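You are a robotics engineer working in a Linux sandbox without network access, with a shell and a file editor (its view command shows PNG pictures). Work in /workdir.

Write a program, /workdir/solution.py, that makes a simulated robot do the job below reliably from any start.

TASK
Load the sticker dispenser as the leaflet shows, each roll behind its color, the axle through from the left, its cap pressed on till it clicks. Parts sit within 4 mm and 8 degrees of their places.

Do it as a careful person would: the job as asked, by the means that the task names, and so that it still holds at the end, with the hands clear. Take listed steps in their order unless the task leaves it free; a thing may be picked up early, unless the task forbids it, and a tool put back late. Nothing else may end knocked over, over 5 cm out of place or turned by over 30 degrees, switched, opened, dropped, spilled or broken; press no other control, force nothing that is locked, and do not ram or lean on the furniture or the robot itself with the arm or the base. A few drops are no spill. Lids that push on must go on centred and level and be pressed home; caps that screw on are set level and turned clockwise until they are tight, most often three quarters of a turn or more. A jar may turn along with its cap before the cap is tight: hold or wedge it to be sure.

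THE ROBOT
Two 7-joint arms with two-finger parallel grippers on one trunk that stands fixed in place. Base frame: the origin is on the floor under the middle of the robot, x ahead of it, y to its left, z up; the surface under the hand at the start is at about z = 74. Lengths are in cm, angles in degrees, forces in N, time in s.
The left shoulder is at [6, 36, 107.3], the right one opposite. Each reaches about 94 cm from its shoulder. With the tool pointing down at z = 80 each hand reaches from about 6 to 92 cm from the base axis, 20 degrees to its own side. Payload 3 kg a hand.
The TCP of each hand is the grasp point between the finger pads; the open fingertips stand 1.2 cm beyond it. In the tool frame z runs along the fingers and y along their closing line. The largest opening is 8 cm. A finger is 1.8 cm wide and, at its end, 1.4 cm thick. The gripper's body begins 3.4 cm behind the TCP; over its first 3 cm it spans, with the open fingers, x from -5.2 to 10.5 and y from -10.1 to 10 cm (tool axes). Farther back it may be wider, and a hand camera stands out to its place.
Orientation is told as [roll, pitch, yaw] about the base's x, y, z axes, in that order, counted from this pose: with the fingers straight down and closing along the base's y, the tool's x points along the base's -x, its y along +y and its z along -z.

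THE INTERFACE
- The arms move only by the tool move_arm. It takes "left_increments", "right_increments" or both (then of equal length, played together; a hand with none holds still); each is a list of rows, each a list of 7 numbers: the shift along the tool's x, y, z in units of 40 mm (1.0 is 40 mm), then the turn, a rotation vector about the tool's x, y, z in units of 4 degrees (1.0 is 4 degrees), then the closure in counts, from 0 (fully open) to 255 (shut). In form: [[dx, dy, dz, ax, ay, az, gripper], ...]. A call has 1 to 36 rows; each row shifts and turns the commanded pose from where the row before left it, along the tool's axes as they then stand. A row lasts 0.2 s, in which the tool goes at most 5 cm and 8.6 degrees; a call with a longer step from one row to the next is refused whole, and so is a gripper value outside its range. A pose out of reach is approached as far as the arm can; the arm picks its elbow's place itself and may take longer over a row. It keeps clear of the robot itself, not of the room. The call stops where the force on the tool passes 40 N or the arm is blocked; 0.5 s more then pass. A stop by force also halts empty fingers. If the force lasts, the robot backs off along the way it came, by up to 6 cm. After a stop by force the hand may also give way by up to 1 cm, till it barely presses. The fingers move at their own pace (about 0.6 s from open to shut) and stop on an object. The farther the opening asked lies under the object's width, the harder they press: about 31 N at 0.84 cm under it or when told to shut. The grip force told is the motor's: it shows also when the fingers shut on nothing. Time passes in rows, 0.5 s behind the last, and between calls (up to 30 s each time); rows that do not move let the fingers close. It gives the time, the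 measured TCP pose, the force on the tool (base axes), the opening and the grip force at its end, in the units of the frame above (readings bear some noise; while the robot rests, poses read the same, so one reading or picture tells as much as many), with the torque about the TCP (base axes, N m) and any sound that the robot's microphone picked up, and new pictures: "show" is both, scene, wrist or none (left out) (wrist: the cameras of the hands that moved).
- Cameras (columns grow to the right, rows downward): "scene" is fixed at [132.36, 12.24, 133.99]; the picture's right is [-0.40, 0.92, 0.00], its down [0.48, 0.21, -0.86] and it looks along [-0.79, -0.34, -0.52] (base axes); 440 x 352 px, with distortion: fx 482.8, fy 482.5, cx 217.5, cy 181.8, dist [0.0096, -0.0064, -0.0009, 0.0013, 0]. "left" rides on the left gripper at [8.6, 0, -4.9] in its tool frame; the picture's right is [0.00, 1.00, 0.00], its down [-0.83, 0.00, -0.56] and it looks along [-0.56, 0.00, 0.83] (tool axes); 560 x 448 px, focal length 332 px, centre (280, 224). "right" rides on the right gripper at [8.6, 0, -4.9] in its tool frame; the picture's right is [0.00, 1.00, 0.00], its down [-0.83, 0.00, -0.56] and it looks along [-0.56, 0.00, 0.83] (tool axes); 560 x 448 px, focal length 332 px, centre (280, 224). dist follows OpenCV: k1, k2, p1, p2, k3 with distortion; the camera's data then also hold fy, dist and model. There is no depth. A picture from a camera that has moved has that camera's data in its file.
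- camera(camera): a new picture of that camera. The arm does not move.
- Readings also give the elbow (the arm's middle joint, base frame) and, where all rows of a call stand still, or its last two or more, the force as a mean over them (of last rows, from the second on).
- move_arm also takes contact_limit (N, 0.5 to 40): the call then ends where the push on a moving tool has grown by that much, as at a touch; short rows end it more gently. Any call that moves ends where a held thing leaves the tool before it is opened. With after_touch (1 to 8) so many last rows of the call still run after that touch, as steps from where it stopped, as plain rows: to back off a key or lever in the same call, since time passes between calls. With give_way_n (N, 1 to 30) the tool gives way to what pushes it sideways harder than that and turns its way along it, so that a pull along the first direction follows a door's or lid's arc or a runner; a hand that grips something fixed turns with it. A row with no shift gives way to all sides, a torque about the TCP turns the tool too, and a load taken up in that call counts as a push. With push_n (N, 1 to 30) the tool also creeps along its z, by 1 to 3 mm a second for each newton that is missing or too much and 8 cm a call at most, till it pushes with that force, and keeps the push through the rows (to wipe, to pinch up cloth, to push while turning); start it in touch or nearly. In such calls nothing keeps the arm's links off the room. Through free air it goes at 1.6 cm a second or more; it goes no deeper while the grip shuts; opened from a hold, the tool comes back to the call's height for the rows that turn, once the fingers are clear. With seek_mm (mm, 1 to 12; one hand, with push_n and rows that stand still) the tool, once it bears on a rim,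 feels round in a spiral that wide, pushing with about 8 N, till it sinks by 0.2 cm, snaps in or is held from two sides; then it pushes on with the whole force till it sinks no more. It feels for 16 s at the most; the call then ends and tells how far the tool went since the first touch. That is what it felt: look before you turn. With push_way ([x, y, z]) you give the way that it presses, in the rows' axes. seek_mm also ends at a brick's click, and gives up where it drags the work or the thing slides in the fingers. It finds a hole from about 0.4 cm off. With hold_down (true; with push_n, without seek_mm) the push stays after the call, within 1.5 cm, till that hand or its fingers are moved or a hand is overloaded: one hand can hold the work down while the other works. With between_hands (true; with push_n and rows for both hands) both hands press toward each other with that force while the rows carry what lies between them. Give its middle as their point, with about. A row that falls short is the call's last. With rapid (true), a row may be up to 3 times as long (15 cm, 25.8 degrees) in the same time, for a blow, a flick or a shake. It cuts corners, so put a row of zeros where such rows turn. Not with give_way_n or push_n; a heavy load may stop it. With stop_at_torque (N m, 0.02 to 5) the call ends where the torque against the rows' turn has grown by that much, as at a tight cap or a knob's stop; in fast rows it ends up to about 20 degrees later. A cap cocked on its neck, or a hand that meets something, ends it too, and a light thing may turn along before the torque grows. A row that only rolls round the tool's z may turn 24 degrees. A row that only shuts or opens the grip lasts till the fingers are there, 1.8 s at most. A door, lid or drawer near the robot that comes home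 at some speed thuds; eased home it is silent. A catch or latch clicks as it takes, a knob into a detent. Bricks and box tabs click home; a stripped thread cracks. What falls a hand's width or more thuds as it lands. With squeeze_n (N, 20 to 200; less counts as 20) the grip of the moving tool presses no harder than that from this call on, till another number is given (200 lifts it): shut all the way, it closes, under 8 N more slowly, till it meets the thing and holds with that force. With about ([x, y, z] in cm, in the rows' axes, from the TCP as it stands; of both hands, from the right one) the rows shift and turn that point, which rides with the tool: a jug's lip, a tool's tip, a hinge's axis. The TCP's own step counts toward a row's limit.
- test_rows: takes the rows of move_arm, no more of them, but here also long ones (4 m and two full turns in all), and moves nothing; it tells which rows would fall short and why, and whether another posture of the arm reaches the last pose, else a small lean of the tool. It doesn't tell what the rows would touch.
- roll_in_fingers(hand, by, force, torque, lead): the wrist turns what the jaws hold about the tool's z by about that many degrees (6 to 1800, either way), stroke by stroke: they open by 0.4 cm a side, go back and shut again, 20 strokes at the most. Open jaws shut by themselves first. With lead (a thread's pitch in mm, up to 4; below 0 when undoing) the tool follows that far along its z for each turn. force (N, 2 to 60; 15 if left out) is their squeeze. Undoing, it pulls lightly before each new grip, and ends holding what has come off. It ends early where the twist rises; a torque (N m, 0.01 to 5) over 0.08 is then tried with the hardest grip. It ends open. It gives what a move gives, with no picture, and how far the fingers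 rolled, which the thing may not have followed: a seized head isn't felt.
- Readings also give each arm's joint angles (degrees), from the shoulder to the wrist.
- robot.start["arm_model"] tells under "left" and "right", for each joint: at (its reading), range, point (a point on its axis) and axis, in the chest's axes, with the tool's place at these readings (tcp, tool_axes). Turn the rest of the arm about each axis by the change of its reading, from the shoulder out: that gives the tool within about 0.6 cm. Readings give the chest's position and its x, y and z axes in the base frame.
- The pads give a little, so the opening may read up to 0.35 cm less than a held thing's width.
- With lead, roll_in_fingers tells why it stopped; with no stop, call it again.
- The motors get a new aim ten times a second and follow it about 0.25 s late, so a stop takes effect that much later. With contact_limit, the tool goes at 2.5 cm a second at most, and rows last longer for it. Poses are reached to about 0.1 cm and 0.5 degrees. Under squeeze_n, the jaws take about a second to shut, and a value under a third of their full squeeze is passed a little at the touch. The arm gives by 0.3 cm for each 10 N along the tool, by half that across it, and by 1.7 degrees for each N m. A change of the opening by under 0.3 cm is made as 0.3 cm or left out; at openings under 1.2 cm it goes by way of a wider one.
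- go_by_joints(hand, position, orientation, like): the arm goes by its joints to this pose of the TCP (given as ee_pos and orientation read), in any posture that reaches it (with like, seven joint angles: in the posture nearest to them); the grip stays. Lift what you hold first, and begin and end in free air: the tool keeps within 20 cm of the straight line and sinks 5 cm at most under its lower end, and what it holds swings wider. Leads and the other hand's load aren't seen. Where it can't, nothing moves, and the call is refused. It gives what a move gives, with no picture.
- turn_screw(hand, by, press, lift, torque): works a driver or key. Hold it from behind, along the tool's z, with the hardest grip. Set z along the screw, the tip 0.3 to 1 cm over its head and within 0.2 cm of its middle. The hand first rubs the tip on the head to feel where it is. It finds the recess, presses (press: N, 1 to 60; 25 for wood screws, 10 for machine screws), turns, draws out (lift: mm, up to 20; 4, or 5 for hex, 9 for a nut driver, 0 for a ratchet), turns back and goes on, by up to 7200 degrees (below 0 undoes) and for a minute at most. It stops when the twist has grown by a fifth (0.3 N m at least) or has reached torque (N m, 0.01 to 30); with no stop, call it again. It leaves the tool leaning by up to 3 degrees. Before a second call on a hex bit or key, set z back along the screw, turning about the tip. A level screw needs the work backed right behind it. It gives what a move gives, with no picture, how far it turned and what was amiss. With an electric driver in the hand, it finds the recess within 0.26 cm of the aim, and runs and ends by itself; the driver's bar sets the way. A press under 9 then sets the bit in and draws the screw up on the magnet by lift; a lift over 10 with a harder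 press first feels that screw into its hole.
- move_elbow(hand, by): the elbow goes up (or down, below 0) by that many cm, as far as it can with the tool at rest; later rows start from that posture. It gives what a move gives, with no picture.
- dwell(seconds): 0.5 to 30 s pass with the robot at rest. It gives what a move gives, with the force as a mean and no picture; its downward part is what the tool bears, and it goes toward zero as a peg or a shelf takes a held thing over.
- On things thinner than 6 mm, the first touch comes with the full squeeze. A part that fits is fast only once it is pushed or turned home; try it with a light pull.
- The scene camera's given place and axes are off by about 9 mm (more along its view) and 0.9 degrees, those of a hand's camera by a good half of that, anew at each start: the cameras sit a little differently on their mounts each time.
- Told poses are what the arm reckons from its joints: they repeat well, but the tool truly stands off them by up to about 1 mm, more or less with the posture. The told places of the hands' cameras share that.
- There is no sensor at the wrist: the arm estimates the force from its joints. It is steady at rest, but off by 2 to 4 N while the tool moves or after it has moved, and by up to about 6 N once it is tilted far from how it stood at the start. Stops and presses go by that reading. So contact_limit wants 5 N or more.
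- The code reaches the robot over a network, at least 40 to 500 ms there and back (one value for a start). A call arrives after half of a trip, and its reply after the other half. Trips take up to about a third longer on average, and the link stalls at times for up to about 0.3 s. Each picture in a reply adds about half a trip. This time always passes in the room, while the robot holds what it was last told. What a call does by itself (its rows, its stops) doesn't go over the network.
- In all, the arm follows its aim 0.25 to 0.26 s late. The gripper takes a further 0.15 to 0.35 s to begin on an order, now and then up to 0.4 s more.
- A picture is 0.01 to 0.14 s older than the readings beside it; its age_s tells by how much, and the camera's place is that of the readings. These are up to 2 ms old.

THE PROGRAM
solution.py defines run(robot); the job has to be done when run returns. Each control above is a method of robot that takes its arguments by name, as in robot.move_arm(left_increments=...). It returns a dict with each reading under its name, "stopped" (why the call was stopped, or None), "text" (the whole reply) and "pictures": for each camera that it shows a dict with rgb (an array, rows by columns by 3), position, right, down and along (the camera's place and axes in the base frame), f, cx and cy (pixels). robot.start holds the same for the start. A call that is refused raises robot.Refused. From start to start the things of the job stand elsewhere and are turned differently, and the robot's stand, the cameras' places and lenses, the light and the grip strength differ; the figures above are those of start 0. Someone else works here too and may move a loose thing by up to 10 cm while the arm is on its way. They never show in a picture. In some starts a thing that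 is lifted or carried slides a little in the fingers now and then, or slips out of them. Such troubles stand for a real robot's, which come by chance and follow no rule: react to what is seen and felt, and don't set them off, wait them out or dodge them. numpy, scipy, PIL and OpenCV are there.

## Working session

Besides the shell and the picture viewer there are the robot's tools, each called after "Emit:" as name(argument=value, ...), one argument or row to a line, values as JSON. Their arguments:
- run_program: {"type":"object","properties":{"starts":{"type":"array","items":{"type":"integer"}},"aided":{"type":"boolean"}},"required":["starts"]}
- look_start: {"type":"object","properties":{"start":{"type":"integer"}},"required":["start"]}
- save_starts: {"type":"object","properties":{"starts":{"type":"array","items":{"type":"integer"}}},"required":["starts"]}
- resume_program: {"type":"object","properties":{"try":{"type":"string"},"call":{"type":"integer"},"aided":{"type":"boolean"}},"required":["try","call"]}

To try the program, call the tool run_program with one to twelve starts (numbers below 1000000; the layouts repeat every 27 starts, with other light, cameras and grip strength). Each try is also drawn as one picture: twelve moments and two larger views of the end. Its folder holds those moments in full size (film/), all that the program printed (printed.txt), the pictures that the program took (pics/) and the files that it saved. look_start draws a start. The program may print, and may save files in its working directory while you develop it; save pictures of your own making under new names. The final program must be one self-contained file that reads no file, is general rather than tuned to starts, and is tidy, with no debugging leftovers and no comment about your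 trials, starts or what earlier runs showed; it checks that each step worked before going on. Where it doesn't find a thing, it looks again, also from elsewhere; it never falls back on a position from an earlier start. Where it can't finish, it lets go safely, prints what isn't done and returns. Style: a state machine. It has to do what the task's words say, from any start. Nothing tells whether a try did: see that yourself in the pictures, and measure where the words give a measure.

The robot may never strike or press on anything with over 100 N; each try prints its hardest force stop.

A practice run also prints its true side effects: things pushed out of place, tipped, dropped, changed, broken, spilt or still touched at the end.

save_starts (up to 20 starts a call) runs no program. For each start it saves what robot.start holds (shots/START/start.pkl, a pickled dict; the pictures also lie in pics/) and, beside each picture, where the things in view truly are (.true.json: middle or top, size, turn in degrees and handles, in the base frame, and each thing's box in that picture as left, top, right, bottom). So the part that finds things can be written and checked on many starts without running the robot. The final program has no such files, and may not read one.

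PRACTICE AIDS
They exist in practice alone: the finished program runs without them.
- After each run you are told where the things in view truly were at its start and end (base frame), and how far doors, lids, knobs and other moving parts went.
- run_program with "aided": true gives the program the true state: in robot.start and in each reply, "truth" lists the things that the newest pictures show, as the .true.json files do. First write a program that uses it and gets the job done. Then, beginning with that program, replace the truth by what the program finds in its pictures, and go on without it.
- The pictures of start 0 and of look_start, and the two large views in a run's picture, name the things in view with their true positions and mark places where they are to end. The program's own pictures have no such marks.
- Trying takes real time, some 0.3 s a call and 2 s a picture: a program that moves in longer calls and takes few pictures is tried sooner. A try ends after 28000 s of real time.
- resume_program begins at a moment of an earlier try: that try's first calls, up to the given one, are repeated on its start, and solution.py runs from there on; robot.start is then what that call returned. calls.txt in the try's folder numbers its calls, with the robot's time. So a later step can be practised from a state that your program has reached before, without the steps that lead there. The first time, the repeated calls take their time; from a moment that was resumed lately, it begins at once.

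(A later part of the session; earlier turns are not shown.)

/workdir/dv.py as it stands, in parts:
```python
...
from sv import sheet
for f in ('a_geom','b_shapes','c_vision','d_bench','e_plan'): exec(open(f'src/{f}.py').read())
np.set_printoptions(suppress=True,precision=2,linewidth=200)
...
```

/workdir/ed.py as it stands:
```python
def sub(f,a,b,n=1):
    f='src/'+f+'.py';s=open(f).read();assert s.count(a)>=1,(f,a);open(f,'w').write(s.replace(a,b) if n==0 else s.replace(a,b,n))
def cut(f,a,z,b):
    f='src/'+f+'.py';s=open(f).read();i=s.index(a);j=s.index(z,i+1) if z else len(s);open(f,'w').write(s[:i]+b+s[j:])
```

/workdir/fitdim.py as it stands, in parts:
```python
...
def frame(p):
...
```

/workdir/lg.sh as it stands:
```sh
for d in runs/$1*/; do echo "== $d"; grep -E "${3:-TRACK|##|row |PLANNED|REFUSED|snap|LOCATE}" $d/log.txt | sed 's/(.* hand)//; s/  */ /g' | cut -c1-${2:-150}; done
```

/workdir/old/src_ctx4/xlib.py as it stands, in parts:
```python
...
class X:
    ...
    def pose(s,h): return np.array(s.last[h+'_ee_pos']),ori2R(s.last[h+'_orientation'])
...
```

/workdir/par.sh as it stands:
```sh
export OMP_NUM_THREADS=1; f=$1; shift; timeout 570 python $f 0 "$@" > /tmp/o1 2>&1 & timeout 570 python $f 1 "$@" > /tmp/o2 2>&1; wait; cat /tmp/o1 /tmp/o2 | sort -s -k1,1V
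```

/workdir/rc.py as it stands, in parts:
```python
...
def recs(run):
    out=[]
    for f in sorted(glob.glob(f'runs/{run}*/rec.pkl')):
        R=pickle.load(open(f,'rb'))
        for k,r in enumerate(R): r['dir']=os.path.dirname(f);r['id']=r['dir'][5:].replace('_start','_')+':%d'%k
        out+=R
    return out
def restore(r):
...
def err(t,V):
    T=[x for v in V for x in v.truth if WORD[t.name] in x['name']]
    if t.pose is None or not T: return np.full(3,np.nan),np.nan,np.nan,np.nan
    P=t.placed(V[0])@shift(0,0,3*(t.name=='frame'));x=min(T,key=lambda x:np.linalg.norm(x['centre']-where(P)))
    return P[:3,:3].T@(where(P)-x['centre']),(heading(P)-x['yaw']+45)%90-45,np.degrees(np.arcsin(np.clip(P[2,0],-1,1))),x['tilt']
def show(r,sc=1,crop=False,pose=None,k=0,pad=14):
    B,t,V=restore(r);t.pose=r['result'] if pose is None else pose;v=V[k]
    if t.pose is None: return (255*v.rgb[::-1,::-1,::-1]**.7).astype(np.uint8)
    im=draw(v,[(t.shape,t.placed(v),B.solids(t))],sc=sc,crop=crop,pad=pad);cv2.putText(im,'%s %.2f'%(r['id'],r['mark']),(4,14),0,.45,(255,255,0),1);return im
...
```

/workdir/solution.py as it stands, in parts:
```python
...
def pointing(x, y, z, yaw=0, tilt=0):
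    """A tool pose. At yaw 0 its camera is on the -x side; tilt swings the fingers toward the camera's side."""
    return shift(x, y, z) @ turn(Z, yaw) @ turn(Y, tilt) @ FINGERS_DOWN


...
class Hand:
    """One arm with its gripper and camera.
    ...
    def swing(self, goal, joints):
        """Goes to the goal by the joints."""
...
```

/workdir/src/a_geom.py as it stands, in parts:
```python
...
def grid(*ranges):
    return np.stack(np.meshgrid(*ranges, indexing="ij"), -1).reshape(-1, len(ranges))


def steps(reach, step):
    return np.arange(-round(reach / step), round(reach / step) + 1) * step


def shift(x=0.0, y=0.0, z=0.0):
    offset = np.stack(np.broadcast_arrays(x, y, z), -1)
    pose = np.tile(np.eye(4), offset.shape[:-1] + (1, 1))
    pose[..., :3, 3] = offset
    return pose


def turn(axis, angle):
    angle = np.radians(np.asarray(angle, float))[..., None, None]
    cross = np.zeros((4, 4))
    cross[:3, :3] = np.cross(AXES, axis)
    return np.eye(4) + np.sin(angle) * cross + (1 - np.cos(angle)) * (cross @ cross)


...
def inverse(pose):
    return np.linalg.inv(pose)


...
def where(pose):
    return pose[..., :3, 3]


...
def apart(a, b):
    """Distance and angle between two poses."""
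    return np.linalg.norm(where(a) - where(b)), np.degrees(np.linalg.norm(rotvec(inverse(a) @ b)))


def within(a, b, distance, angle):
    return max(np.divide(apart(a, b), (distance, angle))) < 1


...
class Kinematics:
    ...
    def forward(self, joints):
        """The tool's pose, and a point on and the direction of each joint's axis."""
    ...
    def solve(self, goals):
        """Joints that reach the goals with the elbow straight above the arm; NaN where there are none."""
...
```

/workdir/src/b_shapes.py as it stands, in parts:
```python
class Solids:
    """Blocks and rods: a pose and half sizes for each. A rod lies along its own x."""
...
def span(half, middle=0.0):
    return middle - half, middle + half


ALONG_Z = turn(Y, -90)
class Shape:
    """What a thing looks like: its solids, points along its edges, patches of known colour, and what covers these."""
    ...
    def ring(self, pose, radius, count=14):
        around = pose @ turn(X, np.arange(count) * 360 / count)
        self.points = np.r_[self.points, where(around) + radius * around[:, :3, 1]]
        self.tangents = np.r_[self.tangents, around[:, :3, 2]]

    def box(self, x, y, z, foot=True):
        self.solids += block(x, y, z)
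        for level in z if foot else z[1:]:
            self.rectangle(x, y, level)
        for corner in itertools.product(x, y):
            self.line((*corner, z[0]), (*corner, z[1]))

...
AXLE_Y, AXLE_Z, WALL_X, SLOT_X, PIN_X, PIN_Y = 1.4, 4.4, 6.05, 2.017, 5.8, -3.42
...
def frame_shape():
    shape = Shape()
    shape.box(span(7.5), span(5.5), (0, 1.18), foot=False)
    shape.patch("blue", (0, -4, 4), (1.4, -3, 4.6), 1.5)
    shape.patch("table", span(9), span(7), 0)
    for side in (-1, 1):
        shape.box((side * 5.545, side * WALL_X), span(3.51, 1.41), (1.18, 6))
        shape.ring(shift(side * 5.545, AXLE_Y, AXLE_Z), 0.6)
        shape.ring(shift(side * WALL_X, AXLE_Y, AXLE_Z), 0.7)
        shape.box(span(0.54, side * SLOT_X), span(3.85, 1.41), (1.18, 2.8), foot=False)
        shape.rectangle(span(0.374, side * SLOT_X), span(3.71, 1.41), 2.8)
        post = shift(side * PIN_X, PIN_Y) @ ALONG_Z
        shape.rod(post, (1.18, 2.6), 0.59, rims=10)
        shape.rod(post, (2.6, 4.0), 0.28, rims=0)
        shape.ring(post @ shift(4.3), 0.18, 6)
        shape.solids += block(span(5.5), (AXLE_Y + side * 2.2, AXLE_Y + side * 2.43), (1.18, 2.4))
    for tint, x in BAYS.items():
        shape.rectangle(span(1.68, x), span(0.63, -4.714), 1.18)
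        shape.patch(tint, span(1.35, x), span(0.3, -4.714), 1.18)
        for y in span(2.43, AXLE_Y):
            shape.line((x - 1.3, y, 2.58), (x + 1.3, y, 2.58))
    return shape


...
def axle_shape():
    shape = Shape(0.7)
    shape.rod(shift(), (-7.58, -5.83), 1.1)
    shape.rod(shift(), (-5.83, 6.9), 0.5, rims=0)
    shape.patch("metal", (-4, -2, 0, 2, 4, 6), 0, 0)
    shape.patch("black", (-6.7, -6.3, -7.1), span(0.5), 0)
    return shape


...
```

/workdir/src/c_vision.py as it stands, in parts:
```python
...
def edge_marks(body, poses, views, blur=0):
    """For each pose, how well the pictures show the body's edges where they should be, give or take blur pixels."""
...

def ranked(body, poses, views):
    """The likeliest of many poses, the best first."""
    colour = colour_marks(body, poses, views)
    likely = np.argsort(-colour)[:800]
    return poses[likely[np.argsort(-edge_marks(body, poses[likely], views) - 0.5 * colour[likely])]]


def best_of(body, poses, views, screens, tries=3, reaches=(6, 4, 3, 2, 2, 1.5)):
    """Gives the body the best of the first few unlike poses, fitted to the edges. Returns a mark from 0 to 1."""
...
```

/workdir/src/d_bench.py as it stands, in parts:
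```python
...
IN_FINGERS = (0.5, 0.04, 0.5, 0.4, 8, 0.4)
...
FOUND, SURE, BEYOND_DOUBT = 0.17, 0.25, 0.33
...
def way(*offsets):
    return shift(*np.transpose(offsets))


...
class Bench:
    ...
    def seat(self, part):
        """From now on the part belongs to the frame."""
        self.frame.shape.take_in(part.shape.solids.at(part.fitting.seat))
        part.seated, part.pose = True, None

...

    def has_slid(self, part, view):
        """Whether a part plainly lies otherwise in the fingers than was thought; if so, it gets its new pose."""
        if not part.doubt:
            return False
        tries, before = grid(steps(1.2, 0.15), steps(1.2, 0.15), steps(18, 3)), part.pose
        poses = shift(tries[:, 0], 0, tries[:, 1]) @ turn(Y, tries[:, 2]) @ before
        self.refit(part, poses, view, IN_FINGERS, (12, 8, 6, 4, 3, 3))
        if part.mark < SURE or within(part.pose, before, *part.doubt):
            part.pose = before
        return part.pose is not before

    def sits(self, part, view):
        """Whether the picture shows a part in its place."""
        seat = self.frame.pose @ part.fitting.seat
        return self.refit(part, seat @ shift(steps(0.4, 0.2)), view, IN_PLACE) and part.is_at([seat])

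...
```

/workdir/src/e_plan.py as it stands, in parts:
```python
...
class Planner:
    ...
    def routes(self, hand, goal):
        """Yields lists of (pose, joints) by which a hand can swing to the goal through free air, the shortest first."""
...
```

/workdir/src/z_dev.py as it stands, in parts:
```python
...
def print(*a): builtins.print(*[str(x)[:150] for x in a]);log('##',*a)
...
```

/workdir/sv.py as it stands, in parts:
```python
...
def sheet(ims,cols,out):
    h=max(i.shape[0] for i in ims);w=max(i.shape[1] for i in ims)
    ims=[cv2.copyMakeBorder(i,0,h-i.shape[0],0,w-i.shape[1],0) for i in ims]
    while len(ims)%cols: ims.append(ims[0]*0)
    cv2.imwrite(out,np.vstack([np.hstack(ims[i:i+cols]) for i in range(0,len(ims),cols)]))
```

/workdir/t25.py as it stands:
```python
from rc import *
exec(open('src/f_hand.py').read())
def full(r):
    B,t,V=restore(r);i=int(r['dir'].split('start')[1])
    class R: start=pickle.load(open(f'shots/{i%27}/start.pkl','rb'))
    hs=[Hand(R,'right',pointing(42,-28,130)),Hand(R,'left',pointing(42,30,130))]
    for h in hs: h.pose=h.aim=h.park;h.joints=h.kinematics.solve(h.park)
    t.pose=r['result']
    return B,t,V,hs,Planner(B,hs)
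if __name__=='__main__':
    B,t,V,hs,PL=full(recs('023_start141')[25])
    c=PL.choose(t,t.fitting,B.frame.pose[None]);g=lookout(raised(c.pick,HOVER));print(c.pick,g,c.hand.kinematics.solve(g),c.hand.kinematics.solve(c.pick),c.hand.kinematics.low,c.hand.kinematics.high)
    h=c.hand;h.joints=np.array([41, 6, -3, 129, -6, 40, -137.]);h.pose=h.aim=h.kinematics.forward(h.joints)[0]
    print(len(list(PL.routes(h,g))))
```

```bash
cd /workdir && sed -n '55,71p' runs/025_start153/log.txt | cut -c1-170; cat > t26.py <<'E'
from t25 import *
R=recs('025_start153');r=R[7];B,t,V,hs,PL=full(r);print(t.name,r['state'])
h=hs[0];h.joints=np.array([25, 54, 4, 52, -20, 45, -148.]);h.pose=h.aim=h.kinematics.forward(h.joints)[0];print(h.pose)
g=t.fitting.grasps[3];goal=B.frame.pose@t.fitting.way[0]@t.fitting.seat@g.pose;print(goal,h.kinematics.solve(goal))
t.hand=h;h.load=t;t.pose=inverse(g.pose)
for ro in PL.routes(h,goal): print([(where(p),j.round()) for p,j in ro])
pickle.dump((goal,h.kinematics.solve(goal)),open('v/g.pkl','wb'))
E
python t26.py | cut -c1-250 | head -16
```

```text
  58 mo r 97.2 [43.34, 8.03, 83.78] F [1.1, -0.8, 0.6] g 7.0   
  59 mo r 98.1 [43.43, 8.04, 83.73] F [0.9, 0.1, 0.6] g 7.0   
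  60 mo r 99.7 [43.44, 7.99, 81.45] F [-0.8, -2.8, 4.3] g 7.0   
RELEASE
  61 mo r 101.2 [43.42, 8.02, 81.41] F [0.5, -1.2, 1.1] g 7.9   
  62 mo r 103.1 [43.44, 8.01, 90.43] F [1.4, 0.5, 0.2] g 7.9   
VERIFY
  63 mo r 103.9 [43.45, 8.0, 90.42] F [1.3, 0.5, 0.2] g 7.9   
  64 mo r 104.7 [43.44, 8.0, 90.41] F [1.3, 0.5, 0.1] g 7.9   
TRACK 5 veri frame  0.52 moved [ 0.02  0.03 -0.  ] [ 0. -0.  0.] err [-0.    0.02  0.02] yaw -0.1 tilt 0.0/0 
TRACK 6 veri left plate  0.47 moved [0.08 0.05 0.03] [ 0.2 -0.8 -0. ] err [ 0.04 -0.06  0.05] yaw -0.1 tilt 0.8/0 
PLAN
PLANNED right plate right  3 [85.19  1.46 80.83] -> [42.02  6.   74.02] -90 0s
APPROACH
  66 go r 108.8 [85.16, 1.45, 89.89] F [-1.1, -1.1, 0.7] g 7.9 [24, 63, 3, 54, -24, 34, -144]  
TRACK 7 appr right plate  0.38 moved [ 0.06 -0.07  0.  ] [ 0.   0.  -0.3] err [-0.02 -0.02  0.03] yaw 0.0 tilt -0.0/0 
GRASP
right plate approach
[[  0.84   0.09   0.53  84.92]
 [  0.07  -1.     0.06   1.85]
 [  0.53  -0.01  -0.85 103.12]
 [  0.     0.     0.     1.  ]]
[[ 0.    1.    0.   43.41]
 [ 0.85 -0.    0.53  3.98]
 [ 0.53  0.   -0.85 90.42]
 [ 0.    0.    0.    1.  ]] [ 46.95  11.27   0.   135.26  68.21  22.91  75.12]
[(array([43.41,  3.98, 90.42]), array([ 47.,  11.,   0., 135.,  68.,  23.,  75.]))]
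[(array([ 43.41,   3.98, 100.42]), array([ 45.,  -1.,   0., 137.,  49.,  30.,  95.])), (array([43.41,  3.98, 90.42]), array([ 47.,  11.,   0., 135.,  68.,  23.,  75.]))]
[(array([ 64.17,   2.92, 101.77]), array([ 32.,  21.,   0., 105.,  28.,  37., -44.])), (array([43.41,  3.98, 90.42]), array([ 47.,  11.,   0., 135.,  68.,  23.,  75.]))]
[(array([ 64.17,   2.92, 114.77]), array([ 30.,  14.,   0.,  95.,  21.,  52., -36.])), (array([43.41,  3.98, 90.42]), array([ 47.,  11.,   0., 135.,  68.,  23.,  75.]))]
[(array([ 64.17,   2.92, 101.77]), array([ 32.,  21.,   0., 105.,  28.,  37., -44.])), (array([ 43.41,   3.98, 100.42]), array([ 45.,  -1.,   0., 137.,  49.,  30.,  95.])), (array([43.41,  3.98, 90.42]), array([ 47.,  11.,   0., 135.,  68.,  23.,  75
[(array([ 64.17,   2.92, 114.77]), array([ 30.,  14.,   0.,  95.,  21.,  52., -36.])), (array([ 43.41,   3.98, 100.42]), array([ 45.,  -1.,   0., 137.,  49.,  30.,  95.])), (array([43.41,  3.98, 90.42]), array([ 47.,  11.,   0., 135.,  68.,  23.,  75
```

```bash
cd /workdir && cat src/[a-g]_*.py > solution.py && cat >> solution.py <<'E'
np.set_printoptions(suppress=True,precision=1)
def run(robot):
    h=Hand(robot,'right',pointing(42,-28,130));h.opening=0;l=Hand(robot,'left',pointing(42,30,130));print(where(l.pose))
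    K=h.kinematics
    def go(h,j):
        j=np.array(j,float)
        try: h.swing(h.kinematics.forward(j)[0],j);print('ok',j,h.joints)
        except robot.Refused as e: print('ref',j,e)
    G=[46.95,11.27,0,135.26,68.21,22.91,75.12]
    go(h,G);go(h,[32,21,0,105,28,37,-44]);go(h,[30,14,0,95,21,52,-36]);go(h,[27,40,0,70,0,45,-100]);go(h,[32,21,0,105,28,37,-44]);go(h,G)
E
```

```text
(no output)
```

Emit:
resume_program(
  try="025_start153",
  call=80,
)

```text
start 153: the program ran to its end; ended at 139 s after 9 calls; force stops 0; side effects: sticker plate is still touched; picture: runs/027_start153/film.png
truly, at the start (base frame, cm): dispenser frame middle [69.1, -12.5, 77.0], turned -143.0 degrees; green sticker roll middle [40.8, -10.5, 77.7], turned -30.0 degrees; yellow sticker roll middle [52.7, -9.4, 77.7], turned -30.0 degrees; red sticker roll middle [46.8, -9.9, 77.7], turned -29.0 degrees; spacer plate middle [85.1, 1.5, 78.3], turned -175.0 degrees; spacer plate middle [80.7, 1.1, 78.3], turned -175.0 degrees; dispenser axle middle [67.9, 0.6, 76.3], turned -85.0 degrees; guide bar middle [67.9, 12.2, 74.7], turned -102.0 degrees; axle cap middle [50.9, 2.4, 75.0], turned 99.0 degrees; leaflet middle [68.2, -33.5, 87.3], turned -176.0 degrees
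truly, at the end (base frame, cm): dispenser frame middle [42.0, 6.0, 77.0], turned -90.0 degrees; green sticker roll middle [40.8, -10.5, 77.7], turned -30.0 degrees; yellow sticker roll middle [52.7, -9.4, 77.7], turned -30.0 degrees; red sticker roll middle [46.8, -9.9, 77.7], turned -29.0 degrees; spacer plate middle [43.4, 4.0, 87.9], turned -90.0 degrees; spacer plate middle [43.5, 8.0, 78.9], turned 90.0 degrees; dispenser axle middle [67.9, 0.6, 76.3], turned -85.0 degrees; guide bar middle [67.9, 12.2, 74.7], turned -102.0 degrees; axle cap middle [50.9, 2.4, 75.0], turned 99.0 degrees; leaflet middle [68.2, -33.5, 87.3], turned -176.0 degrees
[ 42.  30. 130.]
ref [ 47.   11.3   0.  135.3  68.2  22.9  75.1] it found no way there; nothing moved
ref [ 32.  21.   0. 105.  28.  37. -44.] it found no way there; nothing moved
ref [ 30.  14.   0.  95.  21.  52. -36.] it found no way there; nothing moved
ok [  27.   40.    0.   70.    0.   45. -100.] [  26.3   40.1    0.9   69.8   -0.5   45.3 -100.2]
ok [ 32.  21.   0. 105.  28.  37. -44.] [ 30.6  21.1   1.5 104.9  26.9  36.9 -43.3]
ok [ 47.   11.3   0.  135.3  68.2  22.9  75.1] [ 44.4  11.3   2.6 135.3  67.   22.6  76.2]
```

```bash
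cd /workdir && cat > t27.py <<'E'
from rc import *
r=recs('025_start153')[40];B,t,V=restore(r)
r2=[r for r in recs('025_start150') if r['name']=='guide bar' and r['state']=='carry'][0]
sheet([show(r),show(r,pose=t.pose),show(r2)],3,'v/a.png')
E
python t27.py; sh lg.sh 025 170 'TRACK.*guide bar held' | grep -v ==
```

```text
TRACK 42 carr guide bar held 0.38 moved [ 0.15 -0.01 -0.06] [-0.1 1.7 -0.1] err [ 0.19 -0.1 -0.16] yaw -0.4 tilt -1.7/1 PRIOR err [ 0.03 -0.09 -0.11] yaw -0.3 tilt 0.0/1
TRACK 44 inse guide bar held 0.35 moved [ 0.11 -0. 0.14] [ 0.1 -0.2 0.1] err [ 0.1 -0.18 0.03] yaw 0.1 tilt 0.2/2 PRIOR err [-0.01 -0.18 -0.11] yaw -0.0 tilt 0.0/2
TRACK 38 carr guide bar held 0.34 moved [-0.13 -0. -0.07] [ 0. -0.7 0.1] err [-0. -0.01 -0.09] yaw -0.4 tilt 0.7/0 PRIOR err [ 0.13 -0.01 -0.02] yaw -0.5 tilt -0.0/0
TRACK 40 inse guide bar held 0.33 moved [-0.12 -0. -0.08] [-0. -1.1 0.1] err [-0.09 0.03 -0.01] yaw 0.0 tilt 1.3/1 PRIOR err [0.03 0.03 0.06] yaw -0.0 tilt 0.3/1
TRACK 38 carr guide bar held 0.34 moved [ 0.26 0. -0.06] [-0.1 0.4 -0.1] err [ 0.01 0.07 -0.04] yaw -0.6 tilt -0.3/0 PRIOR err [-0.25 0.07 0.02] yaw -0.5 tilt 0.1/0
TRACK 40 inse guide bar held 0.32 moved [-0.02 0. 0.08] [ 0. -0.1 0.1] err [-0.07 0.1 0.04] yaw -0.0 tilt 0.1/1 PRIOR err [-0.05 0.1 -0.04] yaw -0.1 tilt -0.0/1
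TRACK 40 carr guide bar held 0.40 moved [-0.15 -0.03 -0.14] [-0. -0.8 0. ] err [-0.04 -0.13 -0.13] yaw 0.1 tilt 0.9/180 PRIOR err [ 0.11 -0.11 0.01] yaw 0.1 tilt 0.1/180
TRACK 42 inse guide bar held 0.37 moved [0.02 0.01 0.07] [-0.1 0.3 -0.1] err [ 0.01 -0.1 -0.05] yaw 0.0 tilt -0.2/179 PRIOR err [-0.01 -0.11 -0.12] yaw 0.1 tilt 0.1/179
TRACK 40 carr guide bar held 0.34 moved [ 1.06 -0.01 0.27] [ 0. 0.7 -0. ] err [ 1.13 -0.06 0.22] yaw -0.1 tilt -0.4/0 PRIOR err [ 0.07 -0.05 -0.06] yaw -0.1 tilt 0.3/0
TRACK 42 carr guide bar held 0.33 moved [ 0.28 0. -0.17] [-0. -1.7 -0.1] err [ 1.44 -0.07 -0.05] yaw -0.1 tilt 2.1/1 PRIOR err [ 1.16 -0.08 0.16] yaw -0.0 tilt 0.5/1
TRACK 46 carr guide bar held 0.38 moved [-0.43 -0.01 0.07] [0.1 0.6 0. ] err [ 0.17 -0.19 -0.06] yaw -0.1 tilt -0.5/1 PRIOR err [ 0.6 -0.18 -0.12] yaw -0.1 tilt 0.0/1
TRACK 48 inse guide bar held 0.34 moved [-0.01 -0. 0. ] [0.1 0.2 0. ] err [ 0.17 -0.12 -0.08] yaw 0.4 tilt -0.4/2 PRIOR err [ 0.18 -0.12 -0.08] yaw 0.4 tilt -0.2/2
TRACK 42 carr guide bar held 0.43 moved [-0.03 0. 0.1 ] [ 0. -0.3 0.2] err [-0.17 0.14 -0.03] yaw 0.0 tilt 0.1/1 PRIOR err [-0.14 0.14 -0.12] yaw -0.1 tilt -0.2/1
TRACK 44 inse guide bar held 0.48 moved [-0.04 -0. 0.03] [ 0. -0.6 0.1] err [-0.25 0.2 -0.14] yaw 0.5 tilt 0.7/0 PRIOR err [-0.21 0.2 -0.17] yaw 0.4 tilt 0.1/0
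TRACK 37 carr guide bar held 0.37 moved [ 0. 0.02 -0.03] [-0. -0.8 0.1] err [-0.19 0.15 -0.16] yaw -0.5 tilt 0.9/0 PRIOR err [-0.19 0.13 -0.14] yaw -0.6 tilt 0.0/0
TRACK 39 inse guide bar held 0.38 moved [ 0.01 0.02 -0. ] [-0.1 -1.1 -0.1] err [-0.16 0.22 -0.12] yaw -0.5 tilt 1.1/0 PRIOR err [-0.17 0.2 -0.12] yaw -0.5 tilt 0.0/0
TRACK 38 carr guide bar held 0.41 moved [0.11 0.02 0.01] [-0.1 0.4 0. ] err [-0.15 0.17 -0.12] yaw -0.4 tilt -0.1/1 PRIOR err [-0.26 0.16 -0.12] yaw -0.4 tilt 0.3/1
TRACK 40 inse guide bar held 0.44 moved [0.11 0.02 0.05] [-0. -0.5 0. ] err [-0.16 0.23 -0.13] yaw 0.1 tilt 0.8/1 PRIOR err [-0.26 0.22 -0.19] yaw 0.1 tilt 0.3/1
TRACK 38 carr guide bar held 0.32 moved [ 0.05 0.01 -0.09] [-0.2 -1.2 0.1] err [-0.11 0.21 -0.23] yaw 0.1 tilt 1.3/1 PRIOR err [-0.16 0.2 -0.15] yaw 0.0 tilt 0.2/1
TRACK 40 inse guide bar held 0.35 moved [0.07 0.02 0.06] [-0. -1.2 0.1] err [-0.12 0.17 -0.08] yaw 0.1 tilt 1.3/1 PRIOR err [-0.19 0.15 -0.14] yaw 0.0 tilt 0.1/1
TRACK 50 carr guide bar held 0.35 moved [ 0.14 0.01 -0.15] [-0. 0.7 -0.2] err [ 0.07 0.05 -0.08] yaw -0.5 tilt -0.7/0 PRIOR err [-0.06 0.04 0.06] yaw -0.3 tilt -0.1/0
TRACK 52 inse guide bar held 0.34 moved [ 0.13 0.01 -0.11] [ 0. -0.1 -0.1] err [-0.01 -0.06 0.03] yaw -0.4 tilt 0.1/0 PRIOR err [-0.14 -0.06 0.14] yaw -0.3 tilt -0.1/0
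TRACK 38 carr guide bar held 0.35 moved [-0.04 0. 0.15] [ 0.1 -0.4 0.1] err [ 0.18 -0.1 0.05] yaw 0.4 tilt 0.5/0 PRIOR err [ 0.22 -0.1 -0.1 ] yaw 0.3 tilt 0.1/0
TRACK 40 inse guide bar held 0.40 moved [-0.02 0. -0.01] [0. 0.5 0.1] err [ 0.18 -0.09 -0.1 ] yaw 0.4 tilt -0.9/1 PRIOR err [ 0.21 -0.09 -0.09] yaw 0.3 tilt -0.4/1
TRACK 38 carr guide bar held 0.33 moved [0.08 0.01 0.04] [-0.1 -0.5 0. ] err [-0.15 0.13 -0.09] yaw -0.1 tilt 0.4/1 PRIOR err [-0.23 0.12 -0.13] yaw -0.1 tilt -0.1/1
TRACK 40 inse guide bar held 0.37 moved [0.1 0. 0.13] [-0. -0.6 -0.1] err [-0.13 0.13 -0.01] yaw 0.1 tilt 0.6/1 PRIOR err [-0.23 0.13 -0.14] yaw 0.2 tilt -0.1/1
```

View /workdir/v/a.png

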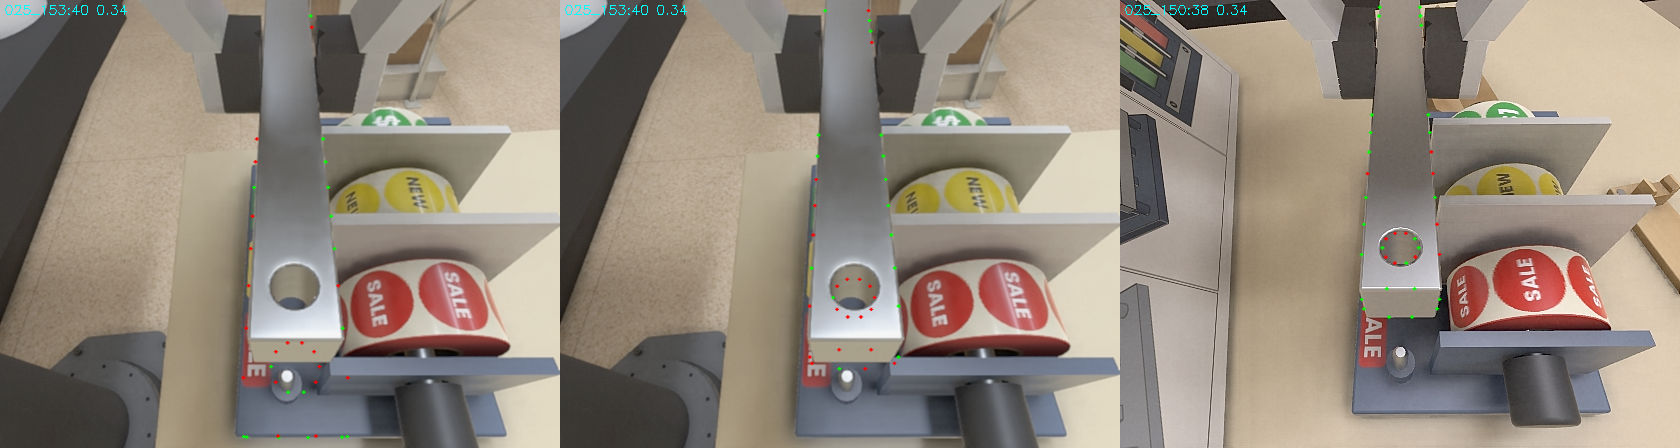

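```bash
cd /workdir && cat > t28.py <<'E'
from rc import *
R=[r for run in ('023','025') for r in recs(run) if 'slack' in r and tuple(r['slack'])==IN_FINGERS and sys.argv[2] in r['name']][int(sys.argv[1])::2]
rng=np.random.default_rng(0);out=[]
for r in R[:int(os.environ.get('N',22))]:
    B,t,V=restore(r);p0=t.pose;e0=err(t,V)[0];s=B.has_slid(t,V[0]);o='%s %.2f e0 %.2f'%(r['id'],t.mark,np.hypot(*e0[::2]));
    if s: o+=' SLID e %.2f a%.0f'%(np.hypot(*err(t,V)[0][::2]),apart(p0,t.pose)[1])
    p1=t.pose;o+=' |'
    for k in range(3):
        d=rng.uniform(-1,1,3)*(.8,.8,12);t.pose=shift(d[0],0,d[1])@turn(Y,d[2])@p1;q=t.pose;s=B.has_slid(t,V[0]);o+=' %s%.2f/%.0f'%('' if s else '!',*apart(p1,t.pose))
    print(o,flush=True)
E
sh par.sh t28.py bar | awk '{printf "%s%s", $0, (NR%2?"   ":"\n")}'
python - <<'E'
from ed import *
sub('b_shapes','''    shape = Shape(0.7)
    shape.box(span(6.6), span(0.7), span(0.7))
    for x, z in itertools.product(span(PIN_X), span(0.7)):
        shape.ring(shift(x, 0, z) @ ALONG_Z, 0.33, 10)''','''    shape = Shape()
    shape.box(span(6.6), span(0.7), span(0.7))
    for x, z in itertools.product(span(PIN_X), span(0.7)):
        shape.ring(shift(x, 0, z) @ ALONG_Z, 0.39)''')
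sub('c_vision','''def ranked(body, poses, views):''','''def ranked(body, poses, views, blur=0):''')
sub('c_vision','edge_marks(body, poses[likely], views) - 0.5','edge_marks(body, poses[likely], views, blur) - 0.5')
cut('d_bench','    def has_slid','    def sits','''    def has_slid(self, part, view):
        """Whether a part plainly lies otherwise in the fingers than was thought; if so, it gets its new pose."""
        if not part.doubt:
            return False
        tries, before, part.slack = grid(steps(1.2, 0.12), steps(1.2, 0.12), steps(18, 2)), part.pose, IN_FINGERS
        poses = shift(tries[:, 0], 0, tries[:, 1]) @ turn(Y, tries[:, 2]) @ before
        poses = poses[np.argsort(-edge_marks(part, poses, [view], 3))]
        still, part.mark = (best_of(part, guesses, [view], Solids(), 3, (12, 8, 6, 4, 3, 3))
                            for guesses in (before[None], poses))
        if part.mark < max(SURE, still - 0.02) or within(part.pose, before, *part.doubt):
            part.pose = before
        return part.pose is not before

''')
E
echo;echo; sh par.sh t28.py bar| awk '{printf "%s%s", $0, (NR%2?"   ":"\n")}'
```

```text
023_140:67 0.47 e0 0.20 SLID e 0.23 a3 | 0.01/0 0.18/0 0.01/0   023_140:69 0.45 e0 0.21 | 0.05/1 0.61/2 0.05/1
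023_147:52 0.44 e0 0.16 | 0.07/2 0.08/1 0.09/2   023_147:54 0.40 e0 0.10 | 0.19/1 0.22/1 0.22/1
025_149:42 0.38 e0 0.12 | 0.13/2 0.16/2 0.16/2   025_149:44 0.35 e0 0.12 | 0.12/1 0.13/1 0.18/0
025_150:38 0.34 e0 0.13 | 0.15/1 0.15/1 1.33/13   025_150:40 0.33 e0 0.07 | 0.14/1 0.13/1 0.14/1
025_151:38 0.34 e0 0.25 SLID e 0.04 a0 | 0.01/0 0.02/0 0.02/0   025_151:40 0.32 e0 0.06 | 0.05/0 0.02/1 0.07/0
025_152:40 0.40 e0 0.11 SLID e 0.13 a1 | 0.01/0 0.02/0 0.01/0   025_152:42 0.37 e0 0.13 | 0.07/0 0.07/0 0.07/0
025_153:40 0.34 e0 0.09 SLID e 1.15 a1 | 0.05/0 1.10/2 0.04/0   025_153:42 0.33 e0 1.17 SLID e 1.44 a2 | 0.00/0 0.02/0 1.41/0
025_153:46 0.38 e0 0.61 SLID e 0.18 a1 | 0.16/1 0.00/0 0.00/0   025_153:48 0.34 e0 0.20 | 0.01/0 0.01/0 0.01/0
025_154:42 0.43 e0 0.19 | 0.05/1 0.05/1 0.05/1   025_154:44 0.48 e0 0.27 | 0.05/1 0.05/1 0.05/1
025_155:37 0.37 e0 0.23 | 0.03/1 0.03/1 0.03/1   025_155:39 0.38 e0 0.21 | 0.02/1 0.02/1 0.02/1
025_156:38 0.41 e0 0.29 | 0.11/0 0.11/0 0.11/0   025_156:40 0.44 e0 0.32 | 0.15/0 0.15/0 0.15/0
025_157:38 0.32 e0 0.21 | 0.10/1 0.10/1 0.10/1   025_157:40 0.35 e0 0.24 | 0.10/1 0.09/1 0.09/1
025_158:50 0.35 e0 0.09 | 0.21/0 0.21/0 0.21/0   025_158:52 0.34 e0 0.20 | 0.17/0 0.16/0 0.16/0
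025_159:38 0.35 e0 0.24 | 0.15/0 0.04/1 0.04/1   025_159:40 0.40 e0 0.23 | 0.03/0 0.03/0 0.03/0
025_160:38 0.33 e0 0.27 | 0.11/0 0.10/0 0.10/0   025_160:40 0.37 e0 0.27 | 0.16/1 0.16/1 0.15/1


023_140:67 0.46 e0 0.20 | 0.05/0 0.05/0 0.05/0   023_140:69 0.43 e0 0.21 | 0.19/1 0.29/3 0.19/1
023_147:52 0.47 e0 0.16 | 0.07/2 0.07/2 0.07/2   023_147:54 0.42 e0 0.10 | 0.07/2 0.07/2 0.07/2
025_149:42 0.41 e0 0.12 | 0.18/1 0.18/2 0.19/2   025_149:44 0.39 e0 0.12 | 0.13/2 0.13/2 0.13/2
025_150:38 0.36 e0 0.13 | 0.16/1 0.15/1 0.14/1   025_150:40 0.34 e0 0.07 | 0.14/1 0.14/1 0.14/1
025_151:38 0.38 e0 0.25 SLID e 0.15 a1 | 0.00/0 0.02/0 0.02/0   025_151:40 0.36 e0 0.06 | 0.01/0 0.01/0 0.04/0
025_152:40 0.41 e0 0.11 SLID e 0.13 a1 | 0.04/0 0.01/0 0.02/0   025_152:42 0.39 e0 0.13 | 0.02/0 0.04/0 0.04/0
025_153:40 0.44 e0 0.09 | 0.12/1 0.12/1 0.12/1   025_153:42 0.41 e0 1.17 SLID e 0.03 a2 | 0.00/0 0.00/0 0.01/0
025_153:46 0.41 e0 0.61 SLID e 0.18 a0 | 0.00/0 0.00/0 0.00/0   025_153:48 0.39 e0 0.20 | 0.02/0 0.02/0 0.03/0
025_154:42 0.44 e0 0.19 | 0.07/1 0.07/1 0.07/1   025_154:44 0.50 e0 0.27 | 0.08/1 0.07/0 0.06/0
025_155:37 0.38 e0 0.23 | 0.17/2 0.18/2 0.18/2   025_155:39 0.36 e0 0.21 SLID e 0.39 a2 | 0.16/1 0.01/0 0.14/1
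025_156:38 0.45 e0 0.29 | 0.15/1 0.13/1 0.13/1   025_156:40 0.44 e0 0.32 | 0.12/1 0.12/1 0.12/1
025_157:38 0.34 e0 0.21 | 0.08/1 0.08/1 0.08/1   025_157:40 0.38 e0 0.24 | 0.06/1 0.06/1 0.06/1
025_158:50 0.39 e0 0.09 SLID e 0.19 a0 | 0.03/0 0.01/0 0.03/0   025_158:52 0.40 e0 0.20 SLID e 0.05 a0 | 0.00/0 0.01/0 0.00/0
025_159:38 0.41 e0 0.24 | 0.03/0 0.03/0 0.03/0   025_159:40 0.42 e0 0.23 | 0.05/0 0.05/0 0.05/0
025_160:38 0.38 e0 0.27 | 0.10/1 0.10/1 0.10/1   025_160:40 0.40 e0 0.27 | 0.12/1 0.12/1 0.12/1
```

```bash
cd /workdir && N=16 sh par.sh t28.py plate | awk '{printf "%s%s", $0, (NR%2?"   ":"\n")}'; echo; N=16 sh par.sh t28.py roll | awk '{printf "%s%s", $0, (NR%2?"   ":"\n")}'; grep -h -B1 "SLID" runs/025*/log.txt | grep -v bar | grep TRACK | cut -c1-200
```

```text
023_140:3 0.41 e0 0.09 | 0.09/0 0.09/0 0.09/0   023_140:8 0.35 e0 0.13 | 0.26/2 0.26/2 0.26/2
023_141:5 0.37 e0 0.15 | 0.15/0 0.15/0 0.15/0   023_141:10 0.37 e0 0.09 | 0.08/1 0.08/1 0.08/1
023_142:17 0.38 e0 0.28 | 0.21/3 !0.62/4 1.47/23   023_145:3 0.36 e0 0.31 | 0.28/3 0.28/3 0.28/3
023_145:8 0.36 e0 0.40 | 0.34/3 0.34/3 0.34/3   023_146:3 0.48 e0 0.06 | 0.09/0 0.08/0 !0.17/5
023_146:8 0.55 e0 0.19 | 0.09/0 !0.38/4 !0.33/3   023_147:3 0.40 e0 0.16 | 0.38/3 0.38/3 !0.27/3
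023_147:8 0.38 e0 0.14 | 0.16/1 0.16/1 0.16/1   023_149:3 0.39 e0 0.22 | 0.10/0 0.10/0 0.10/0
025_149:3 0.40 e0 0.33 | !0.65/1 0.36/2 0.21/0   025_149:8 0.38 e0 0.07 | !0.65/1 0.16/0 0.16/0
025_150:3 0.40 e0 0.13 | !0.44/4 0.22/2 0.22/2   025_150:8 0.41 e0 0.14 | !0.44/4 0.26/2 0.26/2
025_151:3 0.40 e0 0.13 | 0.21/2 0.21/2 0.21/2   025_151:8 0.39 e0 0.20 | 0.21/2 0.21/2 0.21/2
025_152:3 0.40 e0 0.20 | 0.07/1 !0.39/5 0.06/1   025_152:8 0.37 e0 0.20 | !0.30/7 !0.39/5 0.05/1
025_153:3 0.38 e0 0.10 | 0.26/2 0.14/0 0.14/0   025_153:10 0.50 e0 0.40 | 0.28/0 0.28/0 0.28/0
025_154:3 0.32 e0 0.11 | 0.19/0 0.25/2 0.19/0   025_154:8 0.44 e0 0.12 | 0.15/2 0.15/2 0.15/2
025_155:3 0.43 e0 0.10 | 0.10/0 0.10/0 0.10/0   025_155:8 0.43 e0 0.13 | 0.17/0 0.17/0 0.17/0
025_156:3 0.34 e0 0.18 | 0.18/0 0.18/0 0.18/0   025_156:8 0.38 e0 0.17 | 0.23/2 0.23/2 0.23/2
025_157:3 0.35 e0 0.23 | 0.32/1 !0.32/1 0.33/1   025_157:8 0.34 e0 0.11 | 0.29/3 !0.32/1 0.30/3
025_158:3 0.39 e0 0.11 | 0.18/0 0.18/0 0.18/0   025_158:8 0.35 e0 0.13 | 0.16/0 0.16/0 0.16/0

023_140:13 0.50 e0 0.27 | !0.39/11 0.18/0 !0.41/1   023_140:22 0.45 e0 0.01 | !0.39/11 0.06/0 !0.41/1
023_140:27 0.43 e0 0.16 | 0.28/1 0.28/1 0.28/1   023_141:15 0.49 e0 0.43 | 0.34/0 0.34/0 0.34/0
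023_141:20 0.44 e0 0.31 | !0.47/11 0.21/0 !0.38/12   023_145:13 0.41 e0 0.29 | !0.47/11 0.17/0 !0.38/12
023_145:18 0.40 e0 0.37 | 0.19/0 !0.27/9 !0.31/5   023_145:27 0.38 e0 0.07 | 0.09/0 !0.27/9 !0.31/5
023_146:15 0.49 e0 0.17 | 0.24/1 !0.30/4 !0.29/3   023_146:20 0.42 e0 0.10 | 0.16/1 !0.30/4 !0.29/3
023_146:25 0.35 e0 0.15 | 0.20/0 0.20/0 0.20/0   023_147:13 0.48 e0 0.57 | !0.79/3 0.44/0 0.44/0
023_147:18 0.41 e0 0.50 | !0.62/1 !0.57/11 !0.56/10   023_147:27 0.35 e0 0.18 | !0.62/1 !0.57/11 !0.56/10
025_149:13 0.46 e0 0.31 | !0.37/4 0.22/0 0.21/0   025_149:18 0.39 e0 0.41 | !0.37/4 0.29/0 0.28/0
025_149:23 0.37 e0 0.36 | 0.21/0 !0.18/12 0.21/0   025_150:13 0.49 e0 0.20 | 0.15/1 !0.18/12 0.15/1
025_150:18 0.35 e0 0.21 | !0.08/7 !0.38/5 0.14/0   025_150:23 0.38 e0 0.25 | !0.08/7 !0.38/5 0.20/0
025_151:13 0.40 e0 0.22 | 0.11/1 0.10/1 0.10/1   025_151:18 0.33 e0 0.21 | 0.09/1 0.09/1 0.09/1
025_151:23 0.40 e0 0.19 | !0.44/6 0.22/1 !0.21/10   025_152:13 0.49 e0 0.21 | !0.44/6 0.15/0 !0.21/10
025_152:18 0.42 e0 0.24 | 0.14/0 0.13/0 !0.53/10   025_152:23 0.44 e0 0.17 | 0.13/0 0.13/0 !0.53/10
025_153:15 0.49 e0 0.28 | 0.22/0 !0.17/11 !0.39/6   025_153:20 0.46 e0 0.26 | 0.17/0 !0.17/11 !0.39/6
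025_153:25 0.42 e0 0.31 | !0.68/9 !0.35/1 !0.45/5   025_154:13 0.52 e0 0.27 | 0.10/0 !0.35/1 !0.45/5
025_154:18 0.44 e0 0.27 | 0.14/0 0.15/0 0.14/0   025_154:27 0.43 e0 0.46 | 0.29/1 0.29/0 0.29/1
```

```bash
cd /workdir && sh lg.sh 025_start158 190 'TRACK.*(axle|frame)|##|row |PLANNED|LOCATE' | sed -n '/PLANNED axle/,/PLANNED cap/p' | head -60; grep -B14 -A3 "cap is not in" runs/025_start149/log.txt | cut -c1-170; sh lg.sh 025_start149 190 'LOCATE|PLANNED cap'
```

```text
PLANNED axle left 0 [67.98 -6.59 76.33] -> [ 58.01 -18.03 74.02] -15 0s
TRACK 29 appr axle 0.62 moved [-0.14 0.1 -0. ] [-0. -0. 0.1] err [-0.07 0.13 0. ] yaw 0.2 tilt 0.0/90 
TRACK 30 carr frame 0.35 moved [-0.16 0.26 -0. ] [ 0. -0. 0.2] err [-0.02 0.16 0.02] yaw 0.3 tilt 0.0/0 
 225 mo l 364.1 [38.4, -11.18, 78.34] F [1.0, -0.1, -2.1] g 2.1 row 7 : TOUCH, as far along as the tool got 
 230 mo l 369.4 [38.69, -11.27, 78.3] F [-0.1, 0.2, -1.4] g 2.1 row 5 : TOUCH, as far along as the tool got 
 235 mo l 374.7 [38.78, -11.29, 78.55] F [-0.5, 0.7, -1.3] g 2.1 row 4 : TOUCH, as far along as the tool got 
 240 mo l 380.0 [38.83, -11.56, 78.48] F [0.1, 0.4, -1.4] g 2.1 row 4 : TOUCH, as far along as the tool got 
 245 mo l 385.4 [39.09, -11.26, 78.34] F [0.4, 0.0, -2.8] g 2.1 row 4 : TOUCH, as far along as the tool got 
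 250 mo l 390.6 [39.12, -11.6, 78.2] F [0.3, -0.3, -1.0] g 2.1 row 4 : TOUCH, as far along as the tool got 
 255 mo l 395.9 [39.26, -11.22, 78.56] F [0.6, 0.1, -2.3] g 2.1 row 4 : TOUCH, as far along as the tool got 
 258 mo l 399.5 [39.36, -11.67, 78.59] F [-1.2, 0.9, -0.5] g 2.1 row 5 : TOUCH, as far along as the tool got 
 263 mo l 404.8 [39.48, -11.22, 78.15] F [0.2, -0.2, -1.4] g 2.1 row 4 : TOUCH, as far along as the tool got 
## Setback in INSERT: the axle does not go in
TRACK 31 carr frame 0.22 moved [ 1.01 -0.13 -0. ] [0. 0. 1.6] err [-0.19 0.24 0.02] yaw 1.9 tilt 0.0/0 
 283 mo l 443.1 [39.38, -12.15, 78.42] F [0.6, -0.6, -0.8] g 2.1 row 7 : TOUCH, as far along as the tool got 
 286 mo l 446.7 [39.52, -12.15, 78.29] F [0.9, -0.5, -2.1] g 2.1 row 4 : TOUCH, as far along as the tool got 
TRACK 32 veri frame 0.35 moved [ 0.41 -0.06 -0. ] [ 0. -0. -1.2] err [-0.1 0.21 0.02] yaw 0.7 tilt 0.0/0 
TRACK 33 veri axle 0.47 moved [-0.29 -0.06 -0.06] [-0. -0.8 -1.3] err [-0.07 0.18 0.06] yaw 0.6 tilt 0.8/90 
## Setback in VERIFY: the axle is not to be seen in its place
LOCATE 34 axle 4 0.61 [0.0, 0.0, 0.15, 0.15, 0.61, [0.48]] err [-0.03 0.1 -0.02] yaw 1.1 tilt 0.5/90 [ 58.69 -16.79 78.28]
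PLANNED axle left 1 [ 51.85 -15.1 78.26] -> [ 59.25 -18.27 74.02] -14 0s
TRACK 35 appr axle 0.47 moved [-0.07 0.06 0. ] [-0. -0. -0.7] err [-0.11 0.17 -0.02] yaw 0.4 tilt 0.5/90 
TRACK 36 carr frame 0.42 moved [ 0.02 0.02 -0. ] [ 0. -0. -0.4] err [-0.08 0.23 0.01] yaw 0.2 tilt 0.0/0 
TRACK 37 veri frame 0.42 moved [ 0.03 0.06 -0. ] [ 0. -0. -0.4] err [-0.03 0.19 0.01] yaw -0.1 tilt 0.0/0 
TRACK 38 veri axle 0.43 moved [ 0.09 0.05 -0.13] [-0. -0.7 -0.3] err [-0.02 0.17 -0.01] yaw -0.1 tilt 0.7/90 
PLANNED cap left turn[0] 0 [46.02 -5.41 75.72] -> [42. -3. 74.02] 0 0s
  225 mo l 412.8 [45.05, -2.88, 84.87] F [1.8, 0.6, 1.3] g 7.98   
TRACK 32 veri cap  0.42 moved [ 0.02 -0.22 -0.  ] [-0.  -0.  -2.9] err [-0.02 -0.14 -0.  ] yaw -1.9 tilt 0.0/90 
PLAN
PLANNED cap right  1 [45.5  -2.63 75.65] -> [ 56.1  -17.84  73.99] -15 0s
APPROACH
  227 go l 416.5 [41.97, 30.05, 130.06] F [0.1, -0.2, -0.2] g 7.98 [9, -32, 0, 116, 0, 96, 10]  
  229 go r 420.7 [45.48, -2.61, 84.62] F [0.2, 0.3, -1.3] g 3.07 [40, 22, 1, 123, -6, 50, -12]  
  231 mo r 424.3 [45.5, -2.62, 84.64] F [0.1, 0.4, -1.3] g 8.01   
TRACK 33 appr cap  0.46 moved [ 0.03  0.13 -0.  ] [ 0.  -0.   2.7] err [ 0.01 -0.01 -0.  ] yaw 0.8 tilt 0.0/90 
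GRASP
  233 mo r 426.2 [45.4, -2.47, 84.64] F [-0.2, 0.0, -1.2] g 8.01   
  234 mo r 428.2 [45.38, -2.49, 84.62] F [-1.0, 0.1, -1.1] g 3.8   
  235 mo r 432.7 [45.39, -2.51, 75.68] F [-0.5, 0.3, -1.5] g 3.8   
  236 mo r 434.4 [45.39, -2.51, 75.7] F [-0.4, 0.3, -1.6] g 0.0   
## Setback in GRASP: the cap is not in the fingers
RECOVER
  237 mo r 435.5 [45.39, -2.51, 75.7] F [-0.4, 0.3, -1.7] g 0.0   
  238 mo r 436.6 [45.39, -2.51, 75.7] F [-0.6, 0.3, -1.6] g 0.0   
== runs/025_start149/
PLANNED cap left turn[0] 0 [44.04 -2.39 75.7 ] -> [45. -3. 74.] 60 1s
PLANNED cap right 1 [45.5 -2.63 75.65] -> [ 56.1 -17.84 73.99] -15 0s
LOCATE 34 cap 4 0.57 [0.55, 0.0, 0.37, 0.57, 0.19, [0.52]] err [-0.05 -0.02 -0. ] yaw -2.1 tilt 0.0/87 [ 44.3 -10.65 75.1 ]
PLANNED cap right turn[] 0 [ 44.31 -10.3 75.7 ] -> [45. -3. 74.] 60 1s
PLANNED cap right 1 [44.66 -2.67 75.65] -> [ 56.1 -17.84 73.99] -15 0s
```

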